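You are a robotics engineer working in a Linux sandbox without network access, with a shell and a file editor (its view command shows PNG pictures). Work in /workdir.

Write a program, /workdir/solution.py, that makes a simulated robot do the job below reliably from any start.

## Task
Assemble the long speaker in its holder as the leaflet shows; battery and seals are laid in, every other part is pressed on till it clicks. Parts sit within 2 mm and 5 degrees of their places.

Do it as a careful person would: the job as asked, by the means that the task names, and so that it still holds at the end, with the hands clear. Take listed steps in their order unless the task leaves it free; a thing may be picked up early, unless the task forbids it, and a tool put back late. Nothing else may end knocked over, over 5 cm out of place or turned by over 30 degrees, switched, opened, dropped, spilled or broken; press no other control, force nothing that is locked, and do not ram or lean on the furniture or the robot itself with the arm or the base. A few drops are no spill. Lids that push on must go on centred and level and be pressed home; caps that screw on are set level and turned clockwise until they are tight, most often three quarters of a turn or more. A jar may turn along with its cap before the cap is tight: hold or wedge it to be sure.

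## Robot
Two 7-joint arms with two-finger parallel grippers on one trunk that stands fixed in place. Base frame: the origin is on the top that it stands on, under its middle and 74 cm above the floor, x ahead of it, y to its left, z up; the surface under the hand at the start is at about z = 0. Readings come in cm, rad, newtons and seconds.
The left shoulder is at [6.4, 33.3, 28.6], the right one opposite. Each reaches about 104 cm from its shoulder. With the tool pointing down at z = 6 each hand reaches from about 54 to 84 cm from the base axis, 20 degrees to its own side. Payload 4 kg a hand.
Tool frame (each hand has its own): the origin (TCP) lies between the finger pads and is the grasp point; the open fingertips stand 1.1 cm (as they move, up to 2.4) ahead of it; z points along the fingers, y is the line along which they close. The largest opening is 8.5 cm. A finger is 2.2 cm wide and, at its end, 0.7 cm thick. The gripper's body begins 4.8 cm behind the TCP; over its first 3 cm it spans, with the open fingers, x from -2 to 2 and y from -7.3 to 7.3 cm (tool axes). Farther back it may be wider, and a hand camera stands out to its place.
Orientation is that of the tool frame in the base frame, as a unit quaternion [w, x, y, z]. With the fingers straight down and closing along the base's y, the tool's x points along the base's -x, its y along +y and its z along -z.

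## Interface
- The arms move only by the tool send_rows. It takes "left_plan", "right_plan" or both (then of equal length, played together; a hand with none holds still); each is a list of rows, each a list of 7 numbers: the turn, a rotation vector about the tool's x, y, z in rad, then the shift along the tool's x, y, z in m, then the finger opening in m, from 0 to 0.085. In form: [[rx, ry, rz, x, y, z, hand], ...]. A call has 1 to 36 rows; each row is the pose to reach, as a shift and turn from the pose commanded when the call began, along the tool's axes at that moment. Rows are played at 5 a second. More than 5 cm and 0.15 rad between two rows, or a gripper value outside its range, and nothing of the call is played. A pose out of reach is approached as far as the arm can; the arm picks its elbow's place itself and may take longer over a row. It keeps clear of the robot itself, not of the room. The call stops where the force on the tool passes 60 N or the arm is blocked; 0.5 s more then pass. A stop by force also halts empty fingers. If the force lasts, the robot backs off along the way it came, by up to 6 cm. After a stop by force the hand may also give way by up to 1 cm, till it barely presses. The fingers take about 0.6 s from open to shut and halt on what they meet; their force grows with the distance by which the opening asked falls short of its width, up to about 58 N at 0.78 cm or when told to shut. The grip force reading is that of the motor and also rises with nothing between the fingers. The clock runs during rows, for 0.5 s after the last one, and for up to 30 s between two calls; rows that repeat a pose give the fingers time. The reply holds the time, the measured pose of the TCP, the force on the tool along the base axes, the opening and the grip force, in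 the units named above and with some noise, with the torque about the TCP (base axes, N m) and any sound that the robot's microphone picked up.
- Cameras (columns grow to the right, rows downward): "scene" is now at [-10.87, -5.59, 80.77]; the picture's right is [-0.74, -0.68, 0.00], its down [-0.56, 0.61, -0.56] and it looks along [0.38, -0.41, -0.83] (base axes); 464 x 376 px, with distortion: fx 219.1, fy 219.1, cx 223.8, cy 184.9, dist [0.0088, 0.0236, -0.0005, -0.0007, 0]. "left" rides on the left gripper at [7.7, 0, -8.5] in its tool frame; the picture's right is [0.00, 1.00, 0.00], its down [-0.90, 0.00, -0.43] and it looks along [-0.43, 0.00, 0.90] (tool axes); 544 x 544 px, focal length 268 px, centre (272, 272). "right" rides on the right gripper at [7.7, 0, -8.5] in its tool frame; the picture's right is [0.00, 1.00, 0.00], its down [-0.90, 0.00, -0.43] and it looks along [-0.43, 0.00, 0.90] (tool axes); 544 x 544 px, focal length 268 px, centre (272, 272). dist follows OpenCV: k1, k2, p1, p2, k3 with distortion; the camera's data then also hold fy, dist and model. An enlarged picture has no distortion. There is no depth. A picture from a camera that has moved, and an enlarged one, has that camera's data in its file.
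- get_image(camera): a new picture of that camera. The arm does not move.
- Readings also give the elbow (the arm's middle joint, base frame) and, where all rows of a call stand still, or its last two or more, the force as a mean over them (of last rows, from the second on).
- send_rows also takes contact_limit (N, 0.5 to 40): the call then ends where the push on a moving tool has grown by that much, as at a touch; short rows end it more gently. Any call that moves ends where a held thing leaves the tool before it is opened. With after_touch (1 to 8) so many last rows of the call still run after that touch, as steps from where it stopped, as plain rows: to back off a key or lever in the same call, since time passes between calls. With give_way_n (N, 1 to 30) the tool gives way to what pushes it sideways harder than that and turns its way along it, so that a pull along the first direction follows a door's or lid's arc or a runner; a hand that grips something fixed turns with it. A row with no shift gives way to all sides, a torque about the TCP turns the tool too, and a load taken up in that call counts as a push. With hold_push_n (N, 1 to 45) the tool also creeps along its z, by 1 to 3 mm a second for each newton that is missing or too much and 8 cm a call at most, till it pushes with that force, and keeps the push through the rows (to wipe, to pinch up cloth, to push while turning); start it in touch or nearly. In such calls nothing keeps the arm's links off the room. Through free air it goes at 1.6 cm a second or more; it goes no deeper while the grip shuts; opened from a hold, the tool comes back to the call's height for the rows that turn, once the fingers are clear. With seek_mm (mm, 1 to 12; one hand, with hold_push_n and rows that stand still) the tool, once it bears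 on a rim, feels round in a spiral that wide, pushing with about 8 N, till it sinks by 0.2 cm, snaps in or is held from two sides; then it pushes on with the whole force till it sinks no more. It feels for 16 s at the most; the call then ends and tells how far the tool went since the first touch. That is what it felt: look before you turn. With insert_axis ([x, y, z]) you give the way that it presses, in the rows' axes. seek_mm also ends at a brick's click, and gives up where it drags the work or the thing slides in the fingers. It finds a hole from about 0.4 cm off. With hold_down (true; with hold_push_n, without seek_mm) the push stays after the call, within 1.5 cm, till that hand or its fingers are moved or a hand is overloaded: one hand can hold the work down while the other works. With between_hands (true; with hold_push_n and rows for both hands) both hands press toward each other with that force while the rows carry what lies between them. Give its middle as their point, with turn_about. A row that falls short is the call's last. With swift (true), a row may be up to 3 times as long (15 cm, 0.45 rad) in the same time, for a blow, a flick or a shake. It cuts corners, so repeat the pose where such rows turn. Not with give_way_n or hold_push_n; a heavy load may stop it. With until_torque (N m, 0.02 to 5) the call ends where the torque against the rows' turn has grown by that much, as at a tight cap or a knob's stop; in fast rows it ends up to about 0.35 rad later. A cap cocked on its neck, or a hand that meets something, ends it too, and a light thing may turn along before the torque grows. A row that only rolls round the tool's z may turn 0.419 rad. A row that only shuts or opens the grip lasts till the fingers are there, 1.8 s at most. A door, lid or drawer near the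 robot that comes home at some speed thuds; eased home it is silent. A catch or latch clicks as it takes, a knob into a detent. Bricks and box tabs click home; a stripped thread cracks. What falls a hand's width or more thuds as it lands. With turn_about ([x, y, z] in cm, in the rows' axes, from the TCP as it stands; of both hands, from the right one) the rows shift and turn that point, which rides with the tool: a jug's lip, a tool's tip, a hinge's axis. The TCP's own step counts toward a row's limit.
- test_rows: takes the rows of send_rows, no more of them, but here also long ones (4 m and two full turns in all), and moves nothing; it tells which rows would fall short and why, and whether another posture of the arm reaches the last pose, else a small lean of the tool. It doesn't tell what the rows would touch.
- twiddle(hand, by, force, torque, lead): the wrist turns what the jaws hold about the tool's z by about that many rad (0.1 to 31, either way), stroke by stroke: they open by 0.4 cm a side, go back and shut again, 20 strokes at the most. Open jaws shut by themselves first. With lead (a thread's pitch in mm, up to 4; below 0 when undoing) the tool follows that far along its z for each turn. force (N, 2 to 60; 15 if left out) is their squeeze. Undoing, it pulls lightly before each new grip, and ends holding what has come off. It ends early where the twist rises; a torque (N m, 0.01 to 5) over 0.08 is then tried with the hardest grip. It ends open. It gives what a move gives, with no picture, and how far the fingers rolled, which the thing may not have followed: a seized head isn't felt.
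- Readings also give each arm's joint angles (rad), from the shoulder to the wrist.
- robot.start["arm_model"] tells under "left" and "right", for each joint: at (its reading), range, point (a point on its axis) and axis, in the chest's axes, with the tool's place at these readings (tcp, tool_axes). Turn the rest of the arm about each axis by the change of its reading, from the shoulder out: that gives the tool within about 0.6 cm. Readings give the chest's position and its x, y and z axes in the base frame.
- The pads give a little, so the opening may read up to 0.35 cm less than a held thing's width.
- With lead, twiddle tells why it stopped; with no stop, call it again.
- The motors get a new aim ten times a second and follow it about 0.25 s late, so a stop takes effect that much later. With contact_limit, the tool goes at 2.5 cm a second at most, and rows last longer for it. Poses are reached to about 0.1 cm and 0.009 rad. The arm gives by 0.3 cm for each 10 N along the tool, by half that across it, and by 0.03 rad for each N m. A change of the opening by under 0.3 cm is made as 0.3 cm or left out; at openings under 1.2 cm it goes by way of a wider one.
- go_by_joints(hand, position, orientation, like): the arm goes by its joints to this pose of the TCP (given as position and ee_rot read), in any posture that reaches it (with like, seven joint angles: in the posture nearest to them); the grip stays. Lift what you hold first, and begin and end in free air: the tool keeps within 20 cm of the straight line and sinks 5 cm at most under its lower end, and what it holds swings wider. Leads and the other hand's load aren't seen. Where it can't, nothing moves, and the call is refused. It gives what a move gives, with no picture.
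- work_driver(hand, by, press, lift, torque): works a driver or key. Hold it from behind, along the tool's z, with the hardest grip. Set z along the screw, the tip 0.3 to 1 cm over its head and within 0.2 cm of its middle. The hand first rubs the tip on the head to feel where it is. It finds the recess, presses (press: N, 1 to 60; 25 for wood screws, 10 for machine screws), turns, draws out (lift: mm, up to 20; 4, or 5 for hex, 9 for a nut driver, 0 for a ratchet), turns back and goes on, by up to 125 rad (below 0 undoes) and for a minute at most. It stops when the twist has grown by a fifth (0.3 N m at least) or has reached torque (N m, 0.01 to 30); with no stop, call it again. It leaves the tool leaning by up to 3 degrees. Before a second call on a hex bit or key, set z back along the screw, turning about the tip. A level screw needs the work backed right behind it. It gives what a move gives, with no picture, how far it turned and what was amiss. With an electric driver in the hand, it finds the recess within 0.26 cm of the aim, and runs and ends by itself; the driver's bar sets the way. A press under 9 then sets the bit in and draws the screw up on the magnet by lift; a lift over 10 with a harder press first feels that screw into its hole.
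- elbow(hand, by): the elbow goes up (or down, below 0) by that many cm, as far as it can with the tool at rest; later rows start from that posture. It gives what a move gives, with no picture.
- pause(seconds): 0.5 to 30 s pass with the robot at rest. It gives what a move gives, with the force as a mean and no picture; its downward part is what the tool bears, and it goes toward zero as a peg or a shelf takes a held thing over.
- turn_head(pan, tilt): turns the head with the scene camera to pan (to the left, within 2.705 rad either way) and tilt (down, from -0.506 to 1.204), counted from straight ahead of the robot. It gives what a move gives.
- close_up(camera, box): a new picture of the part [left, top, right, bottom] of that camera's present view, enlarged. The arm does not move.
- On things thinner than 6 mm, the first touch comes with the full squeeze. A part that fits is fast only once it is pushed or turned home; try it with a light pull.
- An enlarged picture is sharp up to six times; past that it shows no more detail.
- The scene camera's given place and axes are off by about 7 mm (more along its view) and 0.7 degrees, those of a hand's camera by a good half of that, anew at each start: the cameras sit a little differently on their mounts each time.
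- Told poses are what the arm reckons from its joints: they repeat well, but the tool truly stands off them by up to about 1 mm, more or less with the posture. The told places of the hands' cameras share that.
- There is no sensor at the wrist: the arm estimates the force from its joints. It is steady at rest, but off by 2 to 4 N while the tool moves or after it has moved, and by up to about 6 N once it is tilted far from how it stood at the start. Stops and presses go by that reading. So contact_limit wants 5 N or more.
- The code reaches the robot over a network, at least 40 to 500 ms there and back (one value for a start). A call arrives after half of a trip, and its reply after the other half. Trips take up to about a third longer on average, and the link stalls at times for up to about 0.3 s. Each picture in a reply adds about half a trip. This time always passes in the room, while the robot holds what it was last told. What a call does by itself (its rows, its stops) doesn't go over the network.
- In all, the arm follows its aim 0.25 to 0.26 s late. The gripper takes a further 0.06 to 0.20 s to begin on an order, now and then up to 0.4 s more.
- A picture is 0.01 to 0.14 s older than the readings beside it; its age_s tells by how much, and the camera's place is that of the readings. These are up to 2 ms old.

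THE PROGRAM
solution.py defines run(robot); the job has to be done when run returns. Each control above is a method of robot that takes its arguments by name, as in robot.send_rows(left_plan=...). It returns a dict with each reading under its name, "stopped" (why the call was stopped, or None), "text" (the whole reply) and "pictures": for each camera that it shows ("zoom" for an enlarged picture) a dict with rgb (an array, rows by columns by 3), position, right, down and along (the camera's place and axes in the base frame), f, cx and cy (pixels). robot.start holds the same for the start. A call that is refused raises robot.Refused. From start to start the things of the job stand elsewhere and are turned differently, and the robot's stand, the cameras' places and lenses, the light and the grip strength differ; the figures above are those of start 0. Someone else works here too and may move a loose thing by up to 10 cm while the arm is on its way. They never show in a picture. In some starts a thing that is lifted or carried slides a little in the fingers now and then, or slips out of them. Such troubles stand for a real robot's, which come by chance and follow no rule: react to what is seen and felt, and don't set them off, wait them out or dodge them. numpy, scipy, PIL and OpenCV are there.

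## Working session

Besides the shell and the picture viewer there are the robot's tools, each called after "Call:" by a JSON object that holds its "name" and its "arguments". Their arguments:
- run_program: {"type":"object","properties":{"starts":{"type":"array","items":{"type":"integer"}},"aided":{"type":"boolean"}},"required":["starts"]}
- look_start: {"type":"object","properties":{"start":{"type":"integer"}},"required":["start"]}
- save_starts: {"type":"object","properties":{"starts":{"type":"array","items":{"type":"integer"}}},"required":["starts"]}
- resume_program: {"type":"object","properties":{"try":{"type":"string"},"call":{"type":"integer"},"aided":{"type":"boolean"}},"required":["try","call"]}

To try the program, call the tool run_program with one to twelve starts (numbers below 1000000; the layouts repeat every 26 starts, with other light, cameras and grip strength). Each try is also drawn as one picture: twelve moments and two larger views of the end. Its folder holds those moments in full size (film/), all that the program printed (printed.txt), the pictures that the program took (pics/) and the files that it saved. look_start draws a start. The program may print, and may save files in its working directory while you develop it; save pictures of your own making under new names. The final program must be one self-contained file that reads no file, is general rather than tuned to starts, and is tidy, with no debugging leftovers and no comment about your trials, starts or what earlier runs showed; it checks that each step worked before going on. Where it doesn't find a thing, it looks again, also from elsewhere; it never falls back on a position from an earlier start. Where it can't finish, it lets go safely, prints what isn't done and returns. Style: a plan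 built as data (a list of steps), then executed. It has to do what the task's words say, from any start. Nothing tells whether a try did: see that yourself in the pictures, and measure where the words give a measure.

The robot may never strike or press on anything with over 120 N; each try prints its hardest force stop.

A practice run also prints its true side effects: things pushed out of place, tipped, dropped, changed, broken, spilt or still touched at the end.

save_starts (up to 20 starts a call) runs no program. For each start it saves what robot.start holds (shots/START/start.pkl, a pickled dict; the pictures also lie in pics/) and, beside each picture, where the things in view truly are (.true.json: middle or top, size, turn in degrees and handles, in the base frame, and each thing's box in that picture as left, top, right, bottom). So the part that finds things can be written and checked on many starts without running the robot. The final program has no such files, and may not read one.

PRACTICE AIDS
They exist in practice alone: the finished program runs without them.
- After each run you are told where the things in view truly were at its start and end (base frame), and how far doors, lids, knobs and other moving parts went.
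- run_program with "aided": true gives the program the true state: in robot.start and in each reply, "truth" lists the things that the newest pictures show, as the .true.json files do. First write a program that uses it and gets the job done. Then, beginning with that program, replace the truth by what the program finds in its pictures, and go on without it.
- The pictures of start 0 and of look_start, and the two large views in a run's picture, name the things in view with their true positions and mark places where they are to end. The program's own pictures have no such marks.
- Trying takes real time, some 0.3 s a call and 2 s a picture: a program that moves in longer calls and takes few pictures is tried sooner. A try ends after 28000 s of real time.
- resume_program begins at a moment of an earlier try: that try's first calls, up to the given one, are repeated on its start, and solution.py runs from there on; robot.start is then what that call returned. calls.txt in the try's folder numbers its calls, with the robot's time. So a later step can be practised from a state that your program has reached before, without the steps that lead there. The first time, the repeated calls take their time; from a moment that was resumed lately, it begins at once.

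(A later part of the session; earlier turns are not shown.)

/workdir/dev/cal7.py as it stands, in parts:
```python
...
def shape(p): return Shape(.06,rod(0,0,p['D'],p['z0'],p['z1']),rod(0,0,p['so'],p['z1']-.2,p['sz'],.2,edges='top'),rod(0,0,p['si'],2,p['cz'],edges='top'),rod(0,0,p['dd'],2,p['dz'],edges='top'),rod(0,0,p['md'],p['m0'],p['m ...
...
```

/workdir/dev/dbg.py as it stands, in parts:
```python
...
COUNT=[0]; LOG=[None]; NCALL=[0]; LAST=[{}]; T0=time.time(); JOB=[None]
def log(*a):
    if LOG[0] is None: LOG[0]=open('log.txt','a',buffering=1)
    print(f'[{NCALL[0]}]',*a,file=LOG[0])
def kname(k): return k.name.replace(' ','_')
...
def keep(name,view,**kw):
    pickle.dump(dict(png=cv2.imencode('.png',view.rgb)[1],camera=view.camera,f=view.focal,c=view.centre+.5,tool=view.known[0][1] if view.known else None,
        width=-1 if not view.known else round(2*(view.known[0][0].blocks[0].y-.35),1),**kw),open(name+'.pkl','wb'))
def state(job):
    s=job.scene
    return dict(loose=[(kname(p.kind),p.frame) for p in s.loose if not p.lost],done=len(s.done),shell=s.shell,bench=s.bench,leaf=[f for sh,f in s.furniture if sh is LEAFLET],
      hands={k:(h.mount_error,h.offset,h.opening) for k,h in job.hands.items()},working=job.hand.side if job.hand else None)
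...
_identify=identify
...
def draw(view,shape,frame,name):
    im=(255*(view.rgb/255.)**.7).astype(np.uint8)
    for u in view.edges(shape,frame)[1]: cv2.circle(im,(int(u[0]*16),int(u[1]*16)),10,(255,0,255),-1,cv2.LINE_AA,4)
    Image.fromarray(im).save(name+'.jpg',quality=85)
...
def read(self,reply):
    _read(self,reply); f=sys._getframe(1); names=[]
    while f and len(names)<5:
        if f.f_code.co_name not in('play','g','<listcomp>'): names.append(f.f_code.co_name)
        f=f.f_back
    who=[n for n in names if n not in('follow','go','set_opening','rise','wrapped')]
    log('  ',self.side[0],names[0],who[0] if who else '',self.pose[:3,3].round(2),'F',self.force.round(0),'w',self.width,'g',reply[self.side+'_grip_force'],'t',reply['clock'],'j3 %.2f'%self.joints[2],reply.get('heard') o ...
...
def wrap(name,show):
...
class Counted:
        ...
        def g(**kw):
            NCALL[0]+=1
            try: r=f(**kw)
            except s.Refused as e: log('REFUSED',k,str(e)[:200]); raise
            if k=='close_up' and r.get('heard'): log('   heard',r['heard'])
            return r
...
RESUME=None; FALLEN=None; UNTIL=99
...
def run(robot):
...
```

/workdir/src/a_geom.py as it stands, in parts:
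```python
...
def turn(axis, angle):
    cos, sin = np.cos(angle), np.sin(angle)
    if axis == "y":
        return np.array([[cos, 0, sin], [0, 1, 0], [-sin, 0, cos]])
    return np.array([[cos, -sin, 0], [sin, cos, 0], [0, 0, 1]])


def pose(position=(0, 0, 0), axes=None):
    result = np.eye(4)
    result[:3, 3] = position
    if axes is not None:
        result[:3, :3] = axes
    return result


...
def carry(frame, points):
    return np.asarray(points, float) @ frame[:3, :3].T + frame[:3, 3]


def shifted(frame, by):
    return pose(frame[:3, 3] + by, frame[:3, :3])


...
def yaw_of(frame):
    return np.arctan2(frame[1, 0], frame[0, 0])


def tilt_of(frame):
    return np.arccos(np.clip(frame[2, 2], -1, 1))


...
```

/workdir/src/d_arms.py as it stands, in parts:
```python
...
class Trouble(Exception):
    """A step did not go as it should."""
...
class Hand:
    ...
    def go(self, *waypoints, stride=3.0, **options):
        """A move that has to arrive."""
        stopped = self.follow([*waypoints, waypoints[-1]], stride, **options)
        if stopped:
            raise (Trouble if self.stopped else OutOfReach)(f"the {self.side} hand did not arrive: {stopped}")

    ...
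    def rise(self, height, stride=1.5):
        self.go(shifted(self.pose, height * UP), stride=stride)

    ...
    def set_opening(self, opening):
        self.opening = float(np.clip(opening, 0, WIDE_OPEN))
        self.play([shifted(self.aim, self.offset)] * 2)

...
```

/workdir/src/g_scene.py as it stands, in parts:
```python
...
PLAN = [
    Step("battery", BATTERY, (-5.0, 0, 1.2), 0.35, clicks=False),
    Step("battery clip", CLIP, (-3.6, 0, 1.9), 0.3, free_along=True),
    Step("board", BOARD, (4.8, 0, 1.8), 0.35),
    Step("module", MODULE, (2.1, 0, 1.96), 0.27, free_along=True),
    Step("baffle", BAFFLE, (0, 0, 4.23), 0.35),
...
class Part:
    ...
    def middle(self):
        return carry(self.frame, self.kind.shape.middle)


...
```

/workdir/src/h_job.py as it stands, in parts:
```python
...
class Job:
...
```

```bash
cd /workdir && sed -n 1,290p src/h_job.py
```

```text
# ---------------------------------------------------------------- doing the job

ATTEMPTS = 10
LOOKS = 6


class Search:
    """Tells where the way into a seat most likely is, given the places where the part caught."""

    def __init__(self, free_along):
        self.spots = np.stack(np.meshgrid(*[np.linspace(-0.4, 0.4, 81)] * 2), axis=-1).reshape(-1, 2)
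        self.odds = np.exp(-(self.spots ** 2).sum(1) / (2 * 0.1 ** 2))
        self.window = np.array([np.inf if free_along else 0.055, 0.055])
        self.hops_left = 12 if free_along else 30

    def next_after(self, missed):
        self.hops_left -= 1
        if self.hops_left < 0:
            raise Trouble("it does not go in")
        self.odds *= 1 - 0.95 * np.exp(-(((self.spots - missed) / self.window) ** 4).sum(1))
        return self.spots[self.odds.argmax()]


def wiping_path(centre, radius):
    """Tool poses that sweep the corners of the shut fingertips round a circle, each no lower than at the centre."""
    corners = np.array([(1.1 * x, 0.72 * y, tip_ahead(0)) for x in BOTH for y in BOTH]) @ centre[:3, :3].T
    path = []
    for angle in np.linspace(0, 4 * np.pi, 33):
        places = np.outer(np.arange(0, 2, 0.02), turn("z", angle)[:, 0]) - corners.mean(0) * (1, 1, 0)
        radii = np.linalg.norm((places[:, None] + corners)[..., :2], axis=2)
        last = (radii.max(1) < min(1.4 + 0.15 * angle, radius)).sum()
        outer = radii[last] > min(1.5, radii[last].max() - 0.3)
        path.append(shifted(centre, places[last] + (corners[:, 2].min() - corners[outer, 2].min()) * UP))
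    return path


@dataclass
class Way:
    """A part, the frame of it that a hold is to take, and the spot where it is laid down if not at its seat."""
    cost: float
    part: Part
    frame: np.ndarray
    hold: Hold
    spot: np.ndarray = None


def unfinished(lean, before):
    """The cost of setting a part down at a lean, from which it falls either upright or into another lie."""
    if lean < 0.45:
        return 15 * lean ** 2
    return 10 + 3 * lean + 30 * max(lean - 1.5, 0) if lean < before - 0.5 else 35


class Job:
    def __init__(self, robot):
        self.scene = Scene()
        self.hands = {side: Hand(robot, side) for side in SHOULDER}
        self.hand = None
        self.hold, self.failed_holds, self.pressed_in_vain = None, [], False
        self.spots, self.unseen, self.tried = None, None, []
        self.shell = None

    # -- moving about

    def travel(self, hand, goal):
        """Takes the hand to the goal: an empty one high and by the joints, a full one along a low line if it can."""
        balls, things = gripper_balls(round(hand.width, 1)), self.scene.obstacles(hand.part)
        if hand.part:
            balls = np.vstack([balls, placed(hand.held, balls_of(hand.part.kind.shape))])
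        floor = 26 if self.scene.shell is None else 2.5 if hand.part else 10
        far = np.abs(joints_for(hand.side, goal) - hand.joints).max() > 0.35
        tipping = abs(goal[2, 2] - hand.pose[2, 2]) > 0.3
        moves = (self.swing, self.glide) if far and (tipping or not hand.part) else (self.glide, self.swing)
        if not any(move(hand, goal, balls, things, floor) for move in moves):
            raise Trouble(f"there is no way for the {hand.side} hand")

    @staticmethod
    def glide(hand, goal, balls, things, floor):
        way = route(hand, goal, balls, things, min(floor, max(bottom(tool, balls) for tool in (hand.pose, goal))))
        stops = [way[0], *way, way[-1], goal] if way else []
        for first in range(0, len(stops), 12):
            hand.lift_elbow()
            try:
                hand.go(*stops[first:first + 12], stride=1.5 if hand.part else 3.0)
            except OutOfReach:
                return False
        return bool(way)

    @staticmethod
    def swing(hand, goal, balls, things, floor):
        start, way = swing_route(hand, goal, balls, things, max(floor, 5))
        if way and (start[2, 3] > hand.pose[2, 3] or not hand.part and abs(hand.opening - hand.width) > 0.3):
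            hand.go(start)
        arrived = bool(way) and all(map(hand.swing_to, way))
        if arrived:
            hand.go(goal)
        return arrived

    def park(self, hand):
        """Folds the arm up, turned away from the other one as far as the room allows."""
        outward = np.sign(SHOULDER[hand.side][1])
        for swing in outward * np.arange(1.3, -0.3, -0.15):
            tool = pose(SHOULDER[hand.side] + turn("z", swing) @ (27, 0, 10), turn("z", swing + np.pi) @ DOWN)
            if room_for(hand.side, tool, gripper_balls(WIDE_OPEN), self.scene.things()) >= 3:
                return self.travel(hand, tool)

    def bring(self, side, opening, goal):
        """Brings the empty hand of that side to the goal, with the other one out of its way."""
        hand = self.hands[side]
        if self.hand is not hand:
            self.park(self.hands["left" if side == "right" else "right"])
            self.hand = hand
        if hand.mount_error is None:
            hand.calibrate()
        hand.opening = opening
        self.travel(hand, goal)
        return hand

    # -- finding things

    def find_workplace(self):
        """Finds the shell in its holder and the leaflet behind it, then the parts."""
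        scene = self.scene
        for side, tool in FIRST_OUTLOOKS:
            overview = self.bring(side, WIDE_OPEN, tool).look_round()
            view, spots = overview.among(scene.things()), lattice(range(6, 61, 3), range(-75, 46, 3))
            for seen in sightings(view, SHELL_IN_HOLDER, 2, spots[view.shows(spots)])[:2]:
                if self.confirm_workplace(view, seen.frame):
                    self.spots = scene.table_spots()
                    self.unseen = np.ones(len(self.spots))
                    return self.take_stock(overview)
        raise Trouble("the holder and the leaflet are not to be seen")

    def confirm_workplace(self, overview, frame):
        scene = self.scene
        view = self.hand.look_at(SHELL_IN_HOLDER, frame, 1, scene.things())
        holder = find([view], SHELL_IN_HOLDER, frame, (0.3, 0.3, 0.03, 0.002, 0.002, 0.02))
        ways_round = [on_table(holder.frame) @ flat_pose(0, 0, 0, yaw) for yaw in (0, np.pi)]
        bench = max(ways_round, key=lambda way: way[0, 1])
        foot = bench @ pose((0, 23, 0))
        leaflet = find([overview], LEAFLET, leaflet_frame(foot), (3, 1.5, 0.01, 0.002, 0.002, 0.05), foot, 0.3)
        if min(holder.match, leaflet.match) < 0.5:
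            return False
        view = view.among([(Shape(9.0, SHELL.blocks[0]), bench)])
        scene.shell = max(ways_round, key=lambda way: fit([view], FITTINGS, way, (0.1, 0.1, 0.03, 0, 0, 0.005)).match)
        scene.bench = bench
        scene.furniture += [(SURROUNDINGS, bench), (LEAFLET, leaflet.frame)]
        return True

    def survey(self, kinds, fallen=None):
        """Looks over the table from one place after another till no part of these kinds is missing."""
        for look in range(LOOKS):
            if (look or not fallen) and not any(map(self.scene.missing, kinds)):
                return
            things, balls = self.scene.things(), gripper_balls(WIDE_OPEN)
            free = [(side, tool) for side, tool in outlooks()
                    if reaches(side, tool) and room_for(side, tool, balls, things) >= 3]
            worth = [in_sight(tool, self.spots, things) @ self.unseen * (1 if side == self.hand.side else 0.7)
                     for side, tool in free]
            side, tool = free[np.argmax(worth)]
            self.take_stock(self.bring(side, WIDE_OPEN, tool).look_round(), fallen)

    def search_round(self, place, kind):
        """Forgets what is lost, and looks for a part of that kind however it lies, first near the place."""
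        scene = self.scene
        scene.loose = [part for part in scene.loose if not part.lost]
        self.spots, self.tried = np.vstack([scene.table_spots(), scene.shell_spots()]), []
        self.unseen = 0.03 + np.exp(-(np.linalg.norm(self.spots[:, :2] - place[:2], axis=1) / 10) ** 2)
        self.survey([kind], kind)

    def take_stock(self, overview, fallen=None):
        """Forgets the parts that are gone from the view, and adds the missing ones that it shows."""
        scene = self.scene
        scene.align(overview)
        for part in [part for part in scene.loose if part.view is None]:
            view = overview.among(scene.things(part))
            shown = view.shows(carry(part.frame, part.kind.shape.corners + 0.1 * UP))
            found = locate(view, part.kind, part.frame) if shown.mean() > 0.5 else Fit(part.frame, 0.0)
            if found.match > 0.3:
                part.frame = on_table(found.frame)
            elif shown.all():
                scene.loose.remove(part)
        for kind in sorted(filter(scene.missing, KINDS), key=lambda kind: kind is fallen):
            (self.pick_out_fallen if kind is fallen else self.pick_out_upright)(overview.among(scene.things()), kind)
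        self.unseen *= 1 - 0.9 * in_sight(self.hand.pose, self.spots, scene.things())

    def pick_out_upright(self, view, kind):
        """Takes an enlarged look at each of the likeliest sightings of a kind, and keeps the best ones as parts."""
        scene, looks = self.scene, []
        spots = self.spots[view.shows(self.spots + 0.5 * UP) & (self.spots[:, 2] == 0)]
        seen = [found.frame for found in sightings(view, kind.shape, kind.turns, spots)[:4]
                if found.match > 0.3 and not scene.taken(kind, found.frame)] if len(spots) else []
        while seen and scene.missing(kind):
            frame, seen = seen[0], [other for other in seen if gap(other, seen[0]) > 1.5]
            looks.append(recognise(self.hand.look_at(kind.shape, frame, 1.5, scene.things()), kind, frame[:3, 3]))
            for found in sorted(looks, key=lambda found: -found.match):
                if found.match > (0.65 if seen else 0.42) and scene.missing(kind) and not scene.taken(kind, found.frame):
                    scene.loose.append(Part(kind, on_table(found.frame), doubtful=found.match < 0.6))

    def pick_out_fallen(self, view, kind):
        """Takes an enlarged look at the oddest places in the view, and keeps what looks most like the kind."""
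        scene, looks = self.scene, []
        fixed, reach = [view.known[0], *scene.furniture], kind.shape.radius
        places = [(place, strength * self.interest(place)) for place, strength in odd_places(view)
                  if clearance(as_balls([place]), fixed) > 0.8]
        places = [place for place, interest in sorted(places, key=lambda pair: -pair[1]) if interest > 0]
        while places and len(looks) < 5 and all(found.match < 0.55 for found, _ in looks):
            place, places = places[0], [other for other in places if np.linalg.norm((other - places[0])[:2]) > 1.3 * reach]
            self.tried.append(place)
            close = self.hand.look_at(kind.shape, pose(place), 1.5 * reach, scene.things())
            found = identify(close, kind, place)
            looks.append((replace(found, match=found.match * (not scene.taken(kind, found.frame))), close))
        for found, close in sorted(looks, key=lambda look: -look[0].match)[:1]:
            if found.match > 0.42:
                scene.loose.append(Part(kind, found.frame, close, doubtful=found.match < 0.55))

    def interest(self, place):
        """How likely a place is for what is sought: less so where it has been looked for, and on other parts."""
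        gaps = np.linalg.norm(self.spots[:, :2] - place[:2], axis=1)
        covered = clearance(as_balls([place]), [(part.kind.shape, part.frame) for part in self.scene.loose]) < 0.4
        doubts = covered + sum(np.linalg.norm((place - other)[:2]) < 2 for other in self.tried)
        return (gaps.min() < 3) * np.sqrt(self.unseen[gaps.argmin()]) * 0.4 ** doubts

    def sight_shell(self, step, things):
        """Finds the shell's frame near the step's seat, as the working hand sees it."""
        scene = self.scene
        view = self.hand.look_at(SHELL, scene.shell, 0, things)
        leeway = 0.2, 0.2, 0.05, 0.002, 0.002, 0.005
        found = find([view], assembly(scene.done), scene.shell, leeway, scene.shell @ pose(step.seat))
        if found.match < 0.4:
            raise Trouble("the shell is not to be seen")
        self.shell, scene.shell = found.frame, on_table(found.frame)

    def sight_seat(self, step):
        """The frame of a part that lies at the step's seat, and how far it is aside and above; none where none does."""
        scene, shape = self.scene, step.kind.shape
        self.hand.set_opening(WIDE_OPEN)
        self.sight_shell(step, [(shape, scene.shell @ pose(step.seat))] if shape.radius < 6 else [])
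        seat = self.shell @ pose(step.seat)
        view = self.hand.look_at(shape, seat, 0.8, [(assembly(scene.done), scene.shell)])
        found = find([view], shape, seat, (0.15, 0.15, 0.15, 0.05, 0.05, 0.03 * (step.kind.turns != ROUND)))
        if found.match < 0.45 or not (colours_fit(view, shape, found.frame) or view.evidence(shape, found.frame) > 0.55):
            return None, np.inf, np.inf
        errors = carry(inverse(seat) @ found.frame, shape.corners * (0.8, 0.8, 0)) - shape.corners * (0.8, 0.8, 0)
        return found.frame, np.linalg.norm(errors[:, :2], axis=1).max(), errors[:, 2].max()

    # -- choosing holds

    def bother(self, hold):
        """What a hold costs wherever it is used: more with the idle hand, and where the like has failed."""
        return hold.cost + 1.5 * (hold.side != self.hand.side) + 3 * sum(map(hold.resembles, self.failed_holds))

    def ranked(self, kind, grips, strain_of):
        """The feasible holds with their costs, the cheapest first."""
        costs = {hold: self.bother(hold) + strain_of(hold)[0] for hold in holds_of(kind, grips)}
        return {hold: costs[hold] for hold in sorted(costs, key=costs.get) if costs[hold] < np.inf}

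    def ways_to_seat(self, step, part):
        """Ways to pick an upright part: for its seat at once, or to regrip it at a spot."""
        scene, kind = self.scene, part.kind
        picking = self.ranked(kind, kind.grips, lambda hold: scene.pick_strain(hold, part, twins(kind, part.frame)))
        seating = self.ranked(kind, kind.grips, lambda hold: scene.seat_strain(hold, step, part))
        frames = {hold: scene.pick_strain(hold, part, twins(kind, part.frame))[1] for hold in picking}
        ways = [Way(seating[hold] + picking[hold], part, frames[hold], hold) for hold in seating if hold in picking]
        pairs = [(picking[first] + 2 * seating[second] + REGRIP_COST, first, second)
                 for first in list(picking)[:3] for second in list(seating)[:2]]
        for cost, first, second in sorted(pairs, key=lambda pair: pair[0]):
            if all(cost < way.cost for way in ways) and (spot := scene.spot_for(part, first, second=second)) is not None:
                ways.append(Way(cost, part, frames[first], first, spot))
        return ways

    def ways_to_right(self, part):
        """A way to pick a part however it lies: to turn it towards upright, or to lay it where that can be done."""
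        scene, kind, frame = self.scene, part.kind, part.frame
        plans = [(self.bother(hold) + unfinished(lean_of(kind, turned), lean_of(kind, frame)), hold, turned)
                 for hold in grabs(kind, frame) for turned in (turned_up(kind, frame, hold), frame)]
        plans.sort(key=lambda plan: plan[0])
        handiest = next(hold for _, hold, _ in plans if straddles(kind, frame, hold))
        for hopeful in (True, False):
            strains = ((scene.pick_strain(hold, part, [frame])[0], cost, hold, turned) for cost, hold, turned in plans
                       if (turned is not frame) == hopeful and straddles(kind, frame, hold))
            feasible = [(cost + strain + 8 * drop, hold, lie)
                        for strain, cost, hold, turned in islice((entry for entry in strains if entry[0] < np.inf), 25)
                        for lie, drop in [landing(kind, turned, hold)]]
            for cost, hold, lie in sorted(feasible, key=lambda entry: entry[0])[:4]:
                stuck = lean_of(kind, lie) > max(lean_of(kind, frame) - 0.5, 0.45)
                if (spot := scene.spot_for(part, hold, lie, handiest if stuck else None)) is not None:
                    return [Way(cost + REGRIP_COST, part, frame, hold, spot)]
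```

```bash
cd /workdir && sed -n 290,560p src/h_job.py; cat dev/dbg.py dev/r.py dev/build.sh
```

```text
                    return [Way(cost + REGRIP_COST, part, frame, hold, spot)]
        return []

    def choose(self, step):
        """The handiest way to pick a part for the step; one that has fallen comes first."""
        ways, parts = [], self.scene.parts(step.kind)
        for part in [part for part in parts if part.view] or parts:
            ways += tilt_of(part.frame) < UPRIGHT and self.ways_to_seat(step, part) or self.ways_to_right(part)
        if not ways:
            raise Trouble("no hand can take it from where it lies" if parts else "it is not to be found")
        return min(ways, key=lambda way: way.cost)

    # -- handling parts

    def inspect(self, way):
        """Brings the hand over the part and looks at it; tells whether it lies as the hold needs it to."""
        scene, part, kind, self.hold = self.scene, way.part, way.part.kind, way.hold
        opening = min(way.hold.grip.width + 2.5, WIDE_OPEN)
        hand = self.bring(way.hold.side, max(opening, 5.0) if part.view else opening, shifted(way.frame @ way.hold.tool, HOVER * UP))
        if HOLDER.box.outside(carry(inverse(scene.shell), part.middle)) < 2:
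            scene.align(hand.look_at(HOLDER, scene.shell, 0))
        view = hand.look_at(kind.shape, way.frame, 1.0, scene.things(part))
        found = identify(view, kind, part.middle, (part.view, way.frame)) if part.view else locate(view, kind, way.frame)
        if found.match < (0.33 if part.view and not part.doubtful else 0.4):
            scene.decoys += [part.frame] * part.doubtful
            scene.loose.remove(part)
            raise Trouble("it is no longer where it was")
        part.frame = twin_like(kind, found.frame, way.frame) if part.view else on_table(found.frame)
        part.frame, part.doubtful = min(ways_up(kind, part.frame), key=lambda frame: tilt_of(frame) > np.pi - 0.5), False
        return (angle_between(part.frame, way.frame) < 0.2 and (way.spot is not None or tilt_of(part.frame) < UPRIGHT)
                and scene.pick_strain(way.hold, part, [part.frame], 0.08)[0] < np.inf)

    def take(self, part, hold):
        """Closes the fingers on the part that the hand is over."""
        hand, grip, tool = self.hand, hold.grip, part.frame @ hold.tool
        hand.opening = grip.width + APPROACH
        depth = carry(part.frame, part.kind.shape.skin)[:, 2].max() - bottom(tool, gripper_balls(round(hand.opening, 2)))
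        hand.go(shifted(tool, (depth + 0.5) * UP), contact_limit=15)
        if hand.follow([tool, tool], 0.4, contact_limit=10) and hand.pose[2, 3] > tool[2, 3] + 0.2:
            raise Trouble("the fingers meet something")
        hand.set_opening(grip.width - grip.squeeze)
        while not grip.seats and hand.width < hand.opening + 0.12 and hand.opening > max(grip.width - 1.5, 0.2):
            hand.set_opening(hand.opening - 0.4)
        hand.part, hand.held, part.view = part, inverse(hand.pose) @ part.frame, None
        hand.feel_part()

    def sight_held(self, leeway):
        """Finds how the part really lies in the hand."""
        hand, part, shape = self.hand, self.hand.part, self.hand.part.kind.shape
        view, pads = hand.look_at(shape, part.frame, 0.6), hand.pose @ pose((0, 0, tip_ahead(hand.width) - 0.3))
        steady = fit([view], shape, part.frame, leeway, pads)
        moved = find([view], shape, part.frame, (0.25, 0.05, 0.25, 0.01, 0.08, 0.02), pads)
        slid = moved.match > steady.match + 0.1 and view.apart(shape, steady.frame, moved.frame) > 0.12
        part.frame = moved.frame if slid else steady.frame
        hand.held = inverse(hand.pose) @ part.frame
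        if slid or steady.match < 0.28:
            raise Trouble("it has slid in the fingers")

    def lay_down(self, spot):
        """Puts the held part on the table; how it lies is not known unless it was set down upright."""
        hand, part = self.hand, self.hand.part
        goal = spot @ inverse(hand.held)
        self.travel(hand, shifted(goal, 2.5 * UP))
        if not hand.follow([shifted(goal, 0.9 * UP)], 0.6, contact_limit=10):
            hand.follow([shifted(goal, -0.5 * UP)], 0.15, contact_limit=6)
        part.lost = tilt_of(spot) > 3 * UPRIGHT or abs(hand.pose[2, 3] - goal[2, 3]) > 0.3
        hand.part, part.frame = None, on_table(part.frame)
        hand.set_opening(hand.width + 1.0)
        hand.rise(HOVER)

    def fetch(self, step):
        """Takes a part for the step, upright and in a hold that can seat it."""
        for _ in range(10):
            way = self.choose(step)
            if self.inspect(way):
                hand = self.hand
                self.take(way.part, way.hold)
                if way.spot is None:
                    self.sight_held((0.1, 0.025 + abs(hand.width - way.hold.grip.width), 0.025, 0.005, 0.005, 0.02))
                    hand.rise(1.5)
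                    return way.part
                hand.rise(1.5)
                self.lay_down(way.spot)
                if way.part.lost:
                    self.search_round(way.spot[:3, 3], step.kind)
        raise Trouble("no hold suits it")

    def aim_at_seat(self, step):
        """Brings the held part over its seat; gives the tool pose that seats the part."""
        hand, scene, part = self.hand, self.scene, self.hand.part
        seat = inverse(scene.shell) @ scene.seat_strain(self.hold, step, part, hand.joints[6])[1]
        height = max(assembly(scene.done).high[2] - step.seat[2], 0) + 1.0
        self.travel(hand, shifted(scene.shell @ seat, height * UP) @ inverse(hand.held))
        self.sight_held((0.05, 0.03, 0.03, 0.01, 0.03, 0.02))
        self.sight_shell(step, [(part.kind.shape, part.frame)])
        return self.shell @ seat @ inverse(hand.held)

    def lower(self, step, goal):
        """Lowers the held part to its seat, feeling for the way in where it catches."""
        hand, axes = self.hand, self.scene.shell[:3, :2]
        search, hop = Search(step.free_along), np.zeros(3)
        hand.go(at_height(goal, hand.pose[2, 3]), stride=1)
        hand.follow([shifted(goal, 2.2 * UP)], 0.8, contact_limit=8)
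        while True:
            hand.follow([shifted(goal, hop - 0.25 * UP)], 0.15, contact_limit=6)
            caught = hand.pose[2, 3] - goal[2, 3]
            if caught < step.entry:
                return
            while hand.pose[2, 3] - goal[2, 3] > caught - 0.15:
                missed = (hand.pose[:3, 3] - goal[:3, 3]) * (1, 1, 0)
                hand.aim = shifted(hand.aim, 0.6 * (missed - hop))
                hop = axes @ search.next_after(missed @ axes)
                over, aside = (shifted(goal, place + (caught + 0.15) * UP) for place in (missed, hop))
                hand.play([over, over, aside, aside, *[shifted(aside, -0.45 * UP)] * 2], loaded=True)

    def let_go(self):
        """Frees the fingers; where the shell leaves them no room to open, they slide off the part's end."""
        hand, grip = self.hand, self.hold.grip
        hand.part = None
        for slide in (grip.slide, 0.8, 0.8):
            hand.set_opening(grip.width + grip.slack + 0.1 * (grip.slide > 0))
            if grip.slide:
                hand.follow([shifted(hand.pose, self.scene.shell[:3, 0] * slide)] * 2, 0.25)
                hand.set_opening(grip.width - 0.6)
            if hand.width < hand.opening + 0.3:
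                break
        hand.follow([shifted(hand.pose, 4 * UP)], 0.5)

    def put_in(self, step):
        """Takes a part to the step's seat and leaves it there."""
        part = self.fetch(step)
        goal = self.aim_at_seat(step)
        self.lower(step, goal)
        if step.clicks and not self.hold.grip.drop:
            self.hand.press(13, self.hand.pose[2, 3] - goal[2, 3] + 0.15)
        self.let_go()
        self.pressed_in_vain = False
        return part

    def wipe(self, step, tool):
        """Sweeps the shut fingertips round just over the collar, so that a ring that has caught on it drops."""
        hand, opening = self.hand, self.hand.opening
        path = wiping_path(pose((*carry(self.shell, step.seat)[:2], tool[2, 3] + 0.24), tool[:3, :3]), step.collar + 0.17)
        hand.opening = 0.0
        hand.go(shifted(path[0], UP), stride=0.8)
        hand.follow([*path, path[0], shifted(path[0], UP)], 0.3)
        hand.opening = opening

    def hover_to_press(self, step, part):
        """Brings a hand over the step's seat; gives the tool pose in which its fingertips are on the seated part."""
        seats, things = twins(step.kind, self.shell @ pose(step.seat)), self.scene.things(part)
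        choices = self.ranked(step.kind, step.kind.presses, lambda hold: best_twin(hold, seats, hold.grip.width, things, 0.05))
        if not choices:
            raise Trouble("no hand can press it")
        hold = next(iter(choices))
        tool = best_twin(hold, seats, hold.grip.width, things, 0.05)[1] @ hold.tool
        self.bring(hold.side, hold.grip.width, shifted(tool, HOVER * UP))
        return tool

    def press_home(self, step, part):
        """Presses the part with the fingertips: firmly where it has to click, else lightly."""
        tool, hand = self.hover_to_press(step, part), self.hand
        if step.collar:
            self.wipe(step, tool)
        hand.go(shifted(tool, 1.2 * UP), stride=1, contact_limit=10)
        hand.follow([shifted(tool, -0.3 * UP)], 0.15, contact_limit=6)
        hand.press(52 if step.clicks else 12, 0.8)
        hand.follow([shifted(hand.pose, UP)], 0.5)
        hand.rise(HOVER - 1)

    def sits(self, step, part):
        """Makes sure by sight that a part that is only laid in lies in its seat."""
        frame, aside, above = self.sight_seat(step)
        if frame is None:
            part.lost = True
            raise Trouble("it is not at its seat")
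        part.frame = frame
        return aside < 0.2 and above < 0.22

    def clicks(self):
        return sum(hand.clicks for hand in self.hands.values())

    def install(self, step, part, clicks):
        """Puts a part in, unless one already lies at the seat, and presses till it is home."""
        part = part or self.put_in(step)
        for _ in range(3):
            if not step.clicks or self.clicks() == clicks:
                self.press_home(step, part)
            if self.clicks() > clicks if step.clicks else self.sits(step, part):
                self.scene.loose.remove(part)
                self.scene.done += (step,)
                return
        self.pressed_in_vain = True
        raise Trouble("it does not click" if step.clicks else "it lies askew")

    def free_hand(self):
        """Backs the hand off, and lays down what it holds."""
        hand = self.hand
        if not hand.part:
            hand.set_opening(max(hand.opening, hand.width + 0.3))
        hand.follow([shifted(hand.pose, HOVER * UP)], 0.5, contact_limit=20)
        if hand.part:
            hold = replace(self.hold, tool=inverse(hand.held))
            spot = self.scene.spot_for(hand.part, hold, landing(hand.part.kind, hand.part.frame, hold)[0])
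            if spot is None:
                raise Trouble("there is no place to lay it down")
            self.lay_down(spot)

    def left_in_seat(self, step):
        """The part that lies at the step's seat and only has to be pressed, if there is one."""
        self.shell = self.scene.shell
        for part in self.scene.parts(step.kind):
            if not self.pressed_in_vain and gap(pose(part.middle), self.shell @ pose(step.seat)) < 0.8:
                self.hover_to_press(step, part)
                frame, aside, above = self.sight_seat(step)
                if aside < 0.3 and above < step.entry + 0.3:
                    part.frame, part.lost = frame, False
                    return part
        return None

    def recover(self, step, clicks):
        """Empties the hand and looks again round the place of the trouble; gives a part that has got into its seat."""
        scene, place = self.scene, self.hand.pose[:3, 3]
        self.failed_holds.append(self.hold)
        if step.clicks and self.clicks() > clicks:
            self.hand.part = None
            self.free_hand()
            return min(scene.parts(step.kind), key=lambda part: gap(part.frame, scene.shell @ pose(step.seat)))
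        self.free_hand()
        if part := self.left_in_seat(step):
            return part
        for part in scene.parts(step.kind):
            part.lost |= part.view is not None or scene.over_shell(part.middle)
        self.search_round(place, step.kind)
        return self.left_in_seat(step)

    def perform(self, step):
        self.failed_holds, self.pressed_in_vain, clicks = [], False, self.clicks()
        for attempt in range(ATTEMPTS):
            try:
                return self.install(step, self.recover(step, clicks) if attempt else None, clicks)
            except Trouble as trouble:
                print(f"{step.name}: {trouble}")
        raise Trouble(f"the {step.name} could not be put in")


def run(robot):
    job = Job(robot)
    try:
        job.find_workplace()
        job.survey(KINDS)
        for step in PLAN:
            job.perform(step)
    except Trouble as trouble:
        print(f"Stopped: {trouble}")
    try:
        job.free_hand()
        job.park(job.hand)
    except Trouble as trouble:
        print(f"While drawing back: {trouble}")
    undone = [step.name for step in PLAN[len(job.scene.done):]]
    print(f"Not done: {', '.join(undone)}." if undone else "The speaker is assembled.")

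import pickle, time, os, sys, traceback
from PIL import Image
np.set_printoptions(precision=3,suppress=True,linewidth=200)
COUNT=[0]; LOG=[None]; NCALL=[0]; LAST=[{}]; T0=time.time(); JOB=[None]
def log(*a):
    if LOG[0] is None: LOG[0]=open('log.txt','a',buffering=1)
    print(f'[{NCALL[0]}]',*a,file=LOG[0])
def kname(k): return k.name.replace(' ','_')
def shape_name(s):
    for k in KINDS:
        if k.shape is s: return kname(k)
    return {id(LEAFLET):'leaflet',id(SHELL_IN_HOLDER):'holder'}.get(id(s),'fingers' if isinstance(s,FingerEdges) else 'shell')
def keep(name,view,**kw):
    pickle.dump(dict(png=cv2.imencode('.png',view.rgb)[1],camera=view.camera,f=view.focal,c=view.centre+.5,tool=view.known[0][1] if view.known else None,
        width=-1 if not view.known else round(2*(view.known[0][0].blocks[0].y-.35),1),**kw),open(name+'.pkl','wb'))
def state(job):
    s=job.scene
    return dict(loose=[(kname(p.kind),p.frame) for p in s.loose if not p.lost],done=len(s.done),shell=s.shell,bench=s.bench,leaf=[f for sh,f in s.furniture if sh is LEAFLET],
      hands={k:(h.mount_error,h.offset,h.opening) for k,h in job.hands.items()},working=job.hand.side if job.hand else None)
_find=find
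def find(views,shape,frame,leeway,pivot=None,grain=.06):
    found=_find(views,shape,frame,leeway,pivot,grain); tag=sys._getframe(1).f_code.co_name
    if tag=='<listcomp>': tag=sys._getframe(2).f_code.co_name
    if tag=='locate': return found
    COUNT[0]+=1; name=f"{COUNT[0]:03d}_{tag}_{shape_name(shape)}"; view=views[0]
    log('FIND',name,'match %.2f'%found.match,step_of(inverse(frame)@found.frame),'at',found.frame[:3,3].round(2),round(np.degrees(yaw_of(found.frame))))
    draw(view,shape,found.frame,name)
    keep(name,view,before=frame,frame=found.frame,leeway=leeway,pivot=pivot,state=state(JOB[0]),match=found.match)
    return found
_locate=locate
def locate(view,kind,frame):
    found=_locate(view,kind,frame); tag=sys._getframe(1).f_code.co_name
    if tag=='inspect' or tag=='take_stock' and found.match<.5:
        COUNT[0]+=1; name=f"{COUNT[0]:03d}_{tag}_{kname(kind)}"
        log('LOCATE',name,'match %.2f'%found.match,step_of(inverse(frame)@found.frame),'at',found.frame[:3,3].round(2),round(np.degrees(yaw_of(found.frame))))
        draw(view,kind.shape,found.frame,name); keep(name,view,before=frame,frame=found.frame,state=state(JOB[0]),match=found.match)
    return found
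_identify=identify
def identify(view,kinds,place):
    found,kind=r=_identify(view,kinds,place); COUNT[0]+=1; name=f"{COUNT[0]:03d}_identify_{kname(kind)}"
    log('IDENT',name,'match %.2f'%found.match,'at',found.frame[:3,3].round(2),round(np.degrees(yaw_of(found.frame))),'tilt',round(np.degrees(np.arccos(min(1,found.frame[2,2])))))
    draw(view,kind.shape,found.frame,name); keep(name,view,place=place,frame=found.frame,state=state(JOB[0]),match=found.match)
    return r
def draw(view,shape,frame,name):
    im=(255*(view.rgb/255.)**.7).astype(np.uint8)
    for u in view.edges(shape,frame)[1]: cv2.circle(im,(int(u[0]*16),int(u[1]*16)),10,(255,0,255),-1,cv2.LINE_AA,4)
    Image.fromarray(im).save(name+'.jpg',quality=85)
_fit=fit
def fit(views,shape,frame,leeway,pivot=None,*a,**k):
    found=_fit(views,shape,frame,leeway,pivot,*a,**k); tag=sys._getframe(1).f_code.co_name
    if tag in('sight_held','<lambda>'): log('FIT ',tag,'match %.2f'%found.match,step_of(inverse(frame)@found.frame))
    return found
_sightings=sightings
def sightings(view,shape,turns,spots):
    r=_sightings(view,shape,turns,spots); r and r[0].match>.25 and log('  seen' if len(spots)>5 else '    zoom',shape_name(shape),' '.join('%.2f@%.1f,%.1f,%.1f'%(f.match,*f.frame[:3,3]) for f in r[:4])); return r
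_round=Hand.look_round
def look_round(self):
    v=_round(self); COUNT[0]+=1; name=f'{COUNT[0]:03d}_round'; keep(name,v,state=state(JOB[0])); Image.fromarray(v.rgb).save(name+'.jpg',quality=85); log('ROUND',name,self.side,self.pose[:3,3].round()); return v
Hand.look_round=look_round
_read=Hand.read
def read(self,reply):
    _read(self,reply); f=sys._getframe(1); names=[]
    while f and len(names)<5:
        if f.f_code.co_name not in('play','g','<listcomp>'): names.append(f.f_code.co_name)
        f=f.f_back
    who=[n for n in names if n not in('follow','go','set_opening','rise','wrapped')]
    log('  ',self.side[0],names[0],who[0] if who else '',self.pose[:3,3].round(2),'F',self.force.round(0),'w',self.width,'g',reply[self.side+'_grip_force'],'t',reply['clock'],'j3 %.2f'%self.joints[2],reply.get('heard') or '',(self.stopped or '').replace('the force on the tool changed by as much as was asked','TOUCH').split('; the commanded')[0][:110])
Hand.read=read
def wrap(name,show):
    f=getattr(Job,name)
    def wrapped(self,*a,**k):
        log(name.upper(),show(self,*a,**k))
        try: return f(self,*a,**k)
        except Trouble as e:
            if name in('install','recover'): log('TROUBLE',e)
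            if name=='install' and ('to be found' in str(e) or 'no hand can' in str(e)):
                LAST[0]['n']=LAST[0].get('n',0)+1
                if LAST[0]['n']>1: raise SystemError('lost')
            raise
    setattr(Job,name,wrapped)
def save(job,step):
    if len(job.scene.done)>=UNTIL: raise SystemError('enough')
    pickle.dump(state(job),open(f'state_{NCALL[0]}.pkl','wb')); return step.name+f' real {time.time()-T0:.0f}'
wrap('perform',save); wrap('install',lambda j,s,p,c:s.name+(' IN SEAT' if p else '')); wrap('recover',lambda j,s:'')
wrap('inspect',lambda j,p,h:f'{kname(p.kind)} {p.frame[:3,3].round(1)} {h.side} lean {np.degrees(h.lean):.0f} flip {h.flip} grip {p.kind.grips.index(h.grip)} w {h.grip.width:.1f}')
wrap('lay_down',lambda j,s:f'{s[:3,3].round(1)} tilt {np.degrees(np.arccos(min(1,s[2,2]))):.0f}'); wrap('lower',lambda j,s,g:g[:3,3].round(2))
_seat=Job.sight_seat
def sight_seat(j,s): r=_seat(j,s); log('SEAT aside %.2f above %.2f'%r[1:]); return r
Job.sight_seat=sight_seat
_init=Job.__init__
def init(self,robot): _init(self,robot); JOB[0]=self
Job.__init__=init
class Counted:
    def __init__(s,r): s.r=r; s.start=r.start; s.Refused=r.Refused
    def __getattr__(s,k):
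        f=getattr(s.r,k)
        def g(**kw):
            NCALL[0]+=1
            try: r=f(**kw)
            except s.Refused as e: log('REFUSED',k,str(e)[:200]); raise
            if k=='close_up' and r.get('heard'): log('   heard',r['heard'])
            return r
        return g
BYNAME={**{k.name:k for k in KINDS},**{kname(k):k for k in KINDS}}
def load_state(job,d):
    s=job.scene; s.loose=[Part(BYNAME[k],f) for k,f in d["loose"] if k in BYNAME]; s.done=tuple(PLAN[:d['done']]); s.shell=d['shell']; s.bench=d['bench']
    s.furniture+=[(SURROUNDINGS,s.bench)]+[(LEAFLET,f) for f in d['leaf']]; job.hand=job.hands[d['working']]
    for k,v in d['hands'].items(): h=job.hands[k]; h.mount_error,h.offset,h.opening=v
    job.spots=s.table_spots(); job.unseen=np.ones(len(job.spots))
RESUME=None; FALLEN=None; UNTIL=99
_run=run
def run(robot):
    if RESUME:
        d=pickle.load(open(RESUME,'rb')); d=d.get('state',d)
        NCALL[0]=FALLEN or int(RESUME.split('_')[-1][:-4]); Job.find_workplace=lambda job: load_state(job,d)
        _p=Job.perform; Job.perform=lambda job,step: None if step in job.scene.done else _p(job,step)
        if FALLEN:
            _put=Job.put_in
            def put_in(job,step):
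                Job.put_in=_put; h=job.hand; h.opening=h.width
                p=min(job.scene.parts(step.kind),key=lambda p:gap(p.frame,h.pose)); p.lost=True; p.frame=h.pose; raise Trouble('resumed after a fall')
            Job.put_in=put_in
    try: _run(Counted(robot))
    except SystemError as e: print(e)
    except Exception: print(traceback.format_exc()[-900:])
    print('real',round(time.time()-T0),'calls',NCALL[0])
RESUME='/workdir/runs/037_start32/030_sight_shell_shell.pkl'; FALLEN=66; UNTIL=2
#!/bin/bash
# build.sh [extra dev files]: concatenates src + extras into solution.py
cd /workdir; cat src/*.py "$@" > solution.py; python -m py_compile solution.py && wc -l solution.py
```

```bash
cd /workdir && cat dev/sub.py && python - <<'EOF'
import re
p='dev/dbg.py'; s=open(p).read()
a=s.index('_identify=identify'); b=s.index('def draw(')
s=s[:a]+'''_identify=identify
def identify(view,kind,place,earlier=None):
    t=time.time(); found=_identify(view,kind,place,earlier); COUNT[0]+=1; name=f"{COUNT[0]:03d}_identify_{kname(kind)}"
    log('IDENT',name,'match %.2f'%found.match,'at',carry(found.frame,kind.shape.middle).round(2),'up',found.frame[2,:3].round(2),'tilt',round(np.degrees(tilt_of(found.frame))),'%.0fs'%(time.time()-t))
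    draw(view,kind.shape,found.frame,name); keep(name,view,place=place,frame=found.frame,state=state(JOB[0]),match=found.match)
    return found
_recognise=recognise
def recognise(view,kind,place):
    found=_recognise(view,kind,place); COUNT[0]+=1; name=f"{COUNT[0]:03d}_recognise_{kname(kind)}"
    log('RECOG',name,'match %.2f'%found.match,'at',found.frame[:3,3].round(2),round(np.degrees(yaw_of(found.frame))))
    draw(view,kind.shape,found.frame,name); keep(name,view,place=place,frame=found.frame,state=state(JOB[0]),match=found.match)
    return found
'''+s[b:]
s=s.replace("if tag=='locate': return found","if tag in('locate','refined','realigned'): return found")
s=s.replace("wrap('recover',lambda j,s:'')","wrap('recover',lambda j,s,c:'')")
a=s.index("wrap('inspect'"); b=s.index("wrap('lay_down'")
s=s[:a]+'''def show_way(j,w):
    h=w.hold; g=h.grip; t=w.frame@h.tool
    return f'{kname(w.part.kind)} {w.part.middle.round(1)} tilt {np.degrees(tilt_of(w.frame)):.0f} {h.side} lean {np.degrees(h.lean):.0f} w {g.width:.1f} low {g.low:.2f} gcost {g.cost:.1f} cost {w.cost:.1f} close {t[:3,1].round(2)}'+('' if w.spot is None else f' -> spot {w.spot[:3,3].round(1)} tilt {np.degrees(tilt_of(w.spot)):.0f}')
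wrap('inspect',show_way)
'''+s[b:]
s=s.replace("_seat=Job.sight_seat","""_choose=Job.choose
def choose(j,s):
    t=time.time()
    try: return _choose(j,s)
    finally: log('choose took %.1f'%(time.time()-t))
Job.choose=choose
DROPS={}
_travel=Job.travel
def travel(j,hand,goal):
    todo=DROPS.get(PLAN[len(j.scene.done)].name) if hand.part and sys._getframe(1).f_code.co_name=='aim_at_seat' else None
    if not todo: return _travel(j,hand,goal)
    where,height,tip=todo.pop(0)
    if where=='here': hand.rise(height)
    else:
        _travel(j,hand,goal); hand.go(shifted(hand.pose,j.scene.shell[:3,:3]@np.array([*where,height])),stride=1)
    if tip: hand.go(hand.pose@pose(axes=turn('y',tip)))
    log('DROP',where,height,hand.part.frame[:3,3].round(1)); w=hand.opening; part=hand.part; hand.part=None
    hand.set_opening(hand.width+1.5); hand.part=part; hand.set_opening(w); raise Trouble('test drop')
Job.travel=travel
_seat=Job.sight_seat""")
s=s.replace("def run(robot):\n    if RESUME:","def run(robot):\n    if callable(SETUP): SETUP(robot)\n    if RESUME:").replace("RESUME=None; FALLEN=None; UNTIL=99","RESUME=None; FALLEN=None; UNTIL=99; SETUP=None")
open(p,'w').write(s)
EOF
dev/build.sh dev/dbg.py; python -m pyflakes src/*.py 2>&1 | head -3; cat src/*.py > /tmp/all.py; python -m pyflakes /tmp/all.py; cat dev/t11.py
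```

```text
def sub(f,a,b):
    f='/workdir/'+f; s=open(f).read(); assert s.count(a)==1,(f,s.count(a),a); open(f,'w').write(s.replace(a,b))
def between(f,a,b,new):
    """replace from a (incl.) up to b (excl.)"""
    f='/workdir/'+f; s=open(f).read(); assert s.count(a)==1,(f,s.count(a),a); i=s.index(a); j=s.index(b,i+1) if b else len(s); open(f,'w').write(s[:i]+new+s[j:])
2251 solution.py
python3.13: No module named pyflakes
exec(open('/workdir/dev/lab2.py').read())
NAMES={'long grille':GRILLE,'black baffle':BAFFLE,'circuit board':BOARD,'battery pack':BATTERY,'orange seal':SEAL,'bar driver':DRIVER,'silver bass disc':DISC,'red wireless module':MODULE,'orange power button':BUTTON,'ribbed volume knob':KNOB,'white battery clip':CLIP}
for r in sorted(glob.glob('runs/033_start*/truth.pkl'))[int(sys.argv[1])::2]:
    d=load(r); base=d['base']
    if '24' in r or '_start7' in r: d['leaf']=leaflet_frame(flat_pose(*((52.9,-50) if '24' in r else (62.6,-53.4)),0,-np.pi/2)@pose((0,-9.65,0)))
    for vf in sorted(glob.glob(r.replace('truth','v?'))):
        things=[(TRUNK,np.eye(4)),(SURROUNDINGS,base),(LEAFLET,d['leaf']),(SHELL,base),(HOLDER,base)]
        spots=carry(base,[(x,y,.5) for x in range(-28,49,3) for y in range(-28,29,3)])
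        spots=spots[[clearance(np.array([[*p,0]]),things)>1 for p in spots]]
        v=kept(vf).among(things); t=time.time(); sp=spots[v.shows(spots)]; out=[]
        for name,kind in NAMES.items():
            T=[x for x in d['truth'] if x['name']==name and x['centre'][1]<60]; o=[]
            F=sightings(v,kind.shape,kind.turns,sp); got=set()
            for f in F:
                if f.match<.2 and min(np.linalg.norm(f.frame[:2,3]-x['centre'][:2]) for x in T)>.6: continue
                e=[np.linalg.norm(f.frame[:2,3]-x['centre'][:2]) for x in T]; x=T[np.argmin(e)]
                ye=(np.degrees(yaw_of(f.frame))-x['yaw']+180/kind.turns)%(360/kind.turns)-180/kind.turns
                good=min(e)<.6 and abs(ye)<8
                if good: v=v.among([(kind.shape,f.frame)]); got.add(np.argmin(e))
                o.append(('%d' if good else 'X%d' if min(e)>2 else 'x%d')%(f.match*100))
            o+=['MISS' for i,x in enumerate(T) if i not in got and v.shows(np.array([x['centre']])).all()]
            out.append(kind.name[:4]+' '+','.join(o))
        print(vf[14:-4],round(time.time()-t),' | '.join(out),flush=True)
python3.13: No module named pyflakes
```

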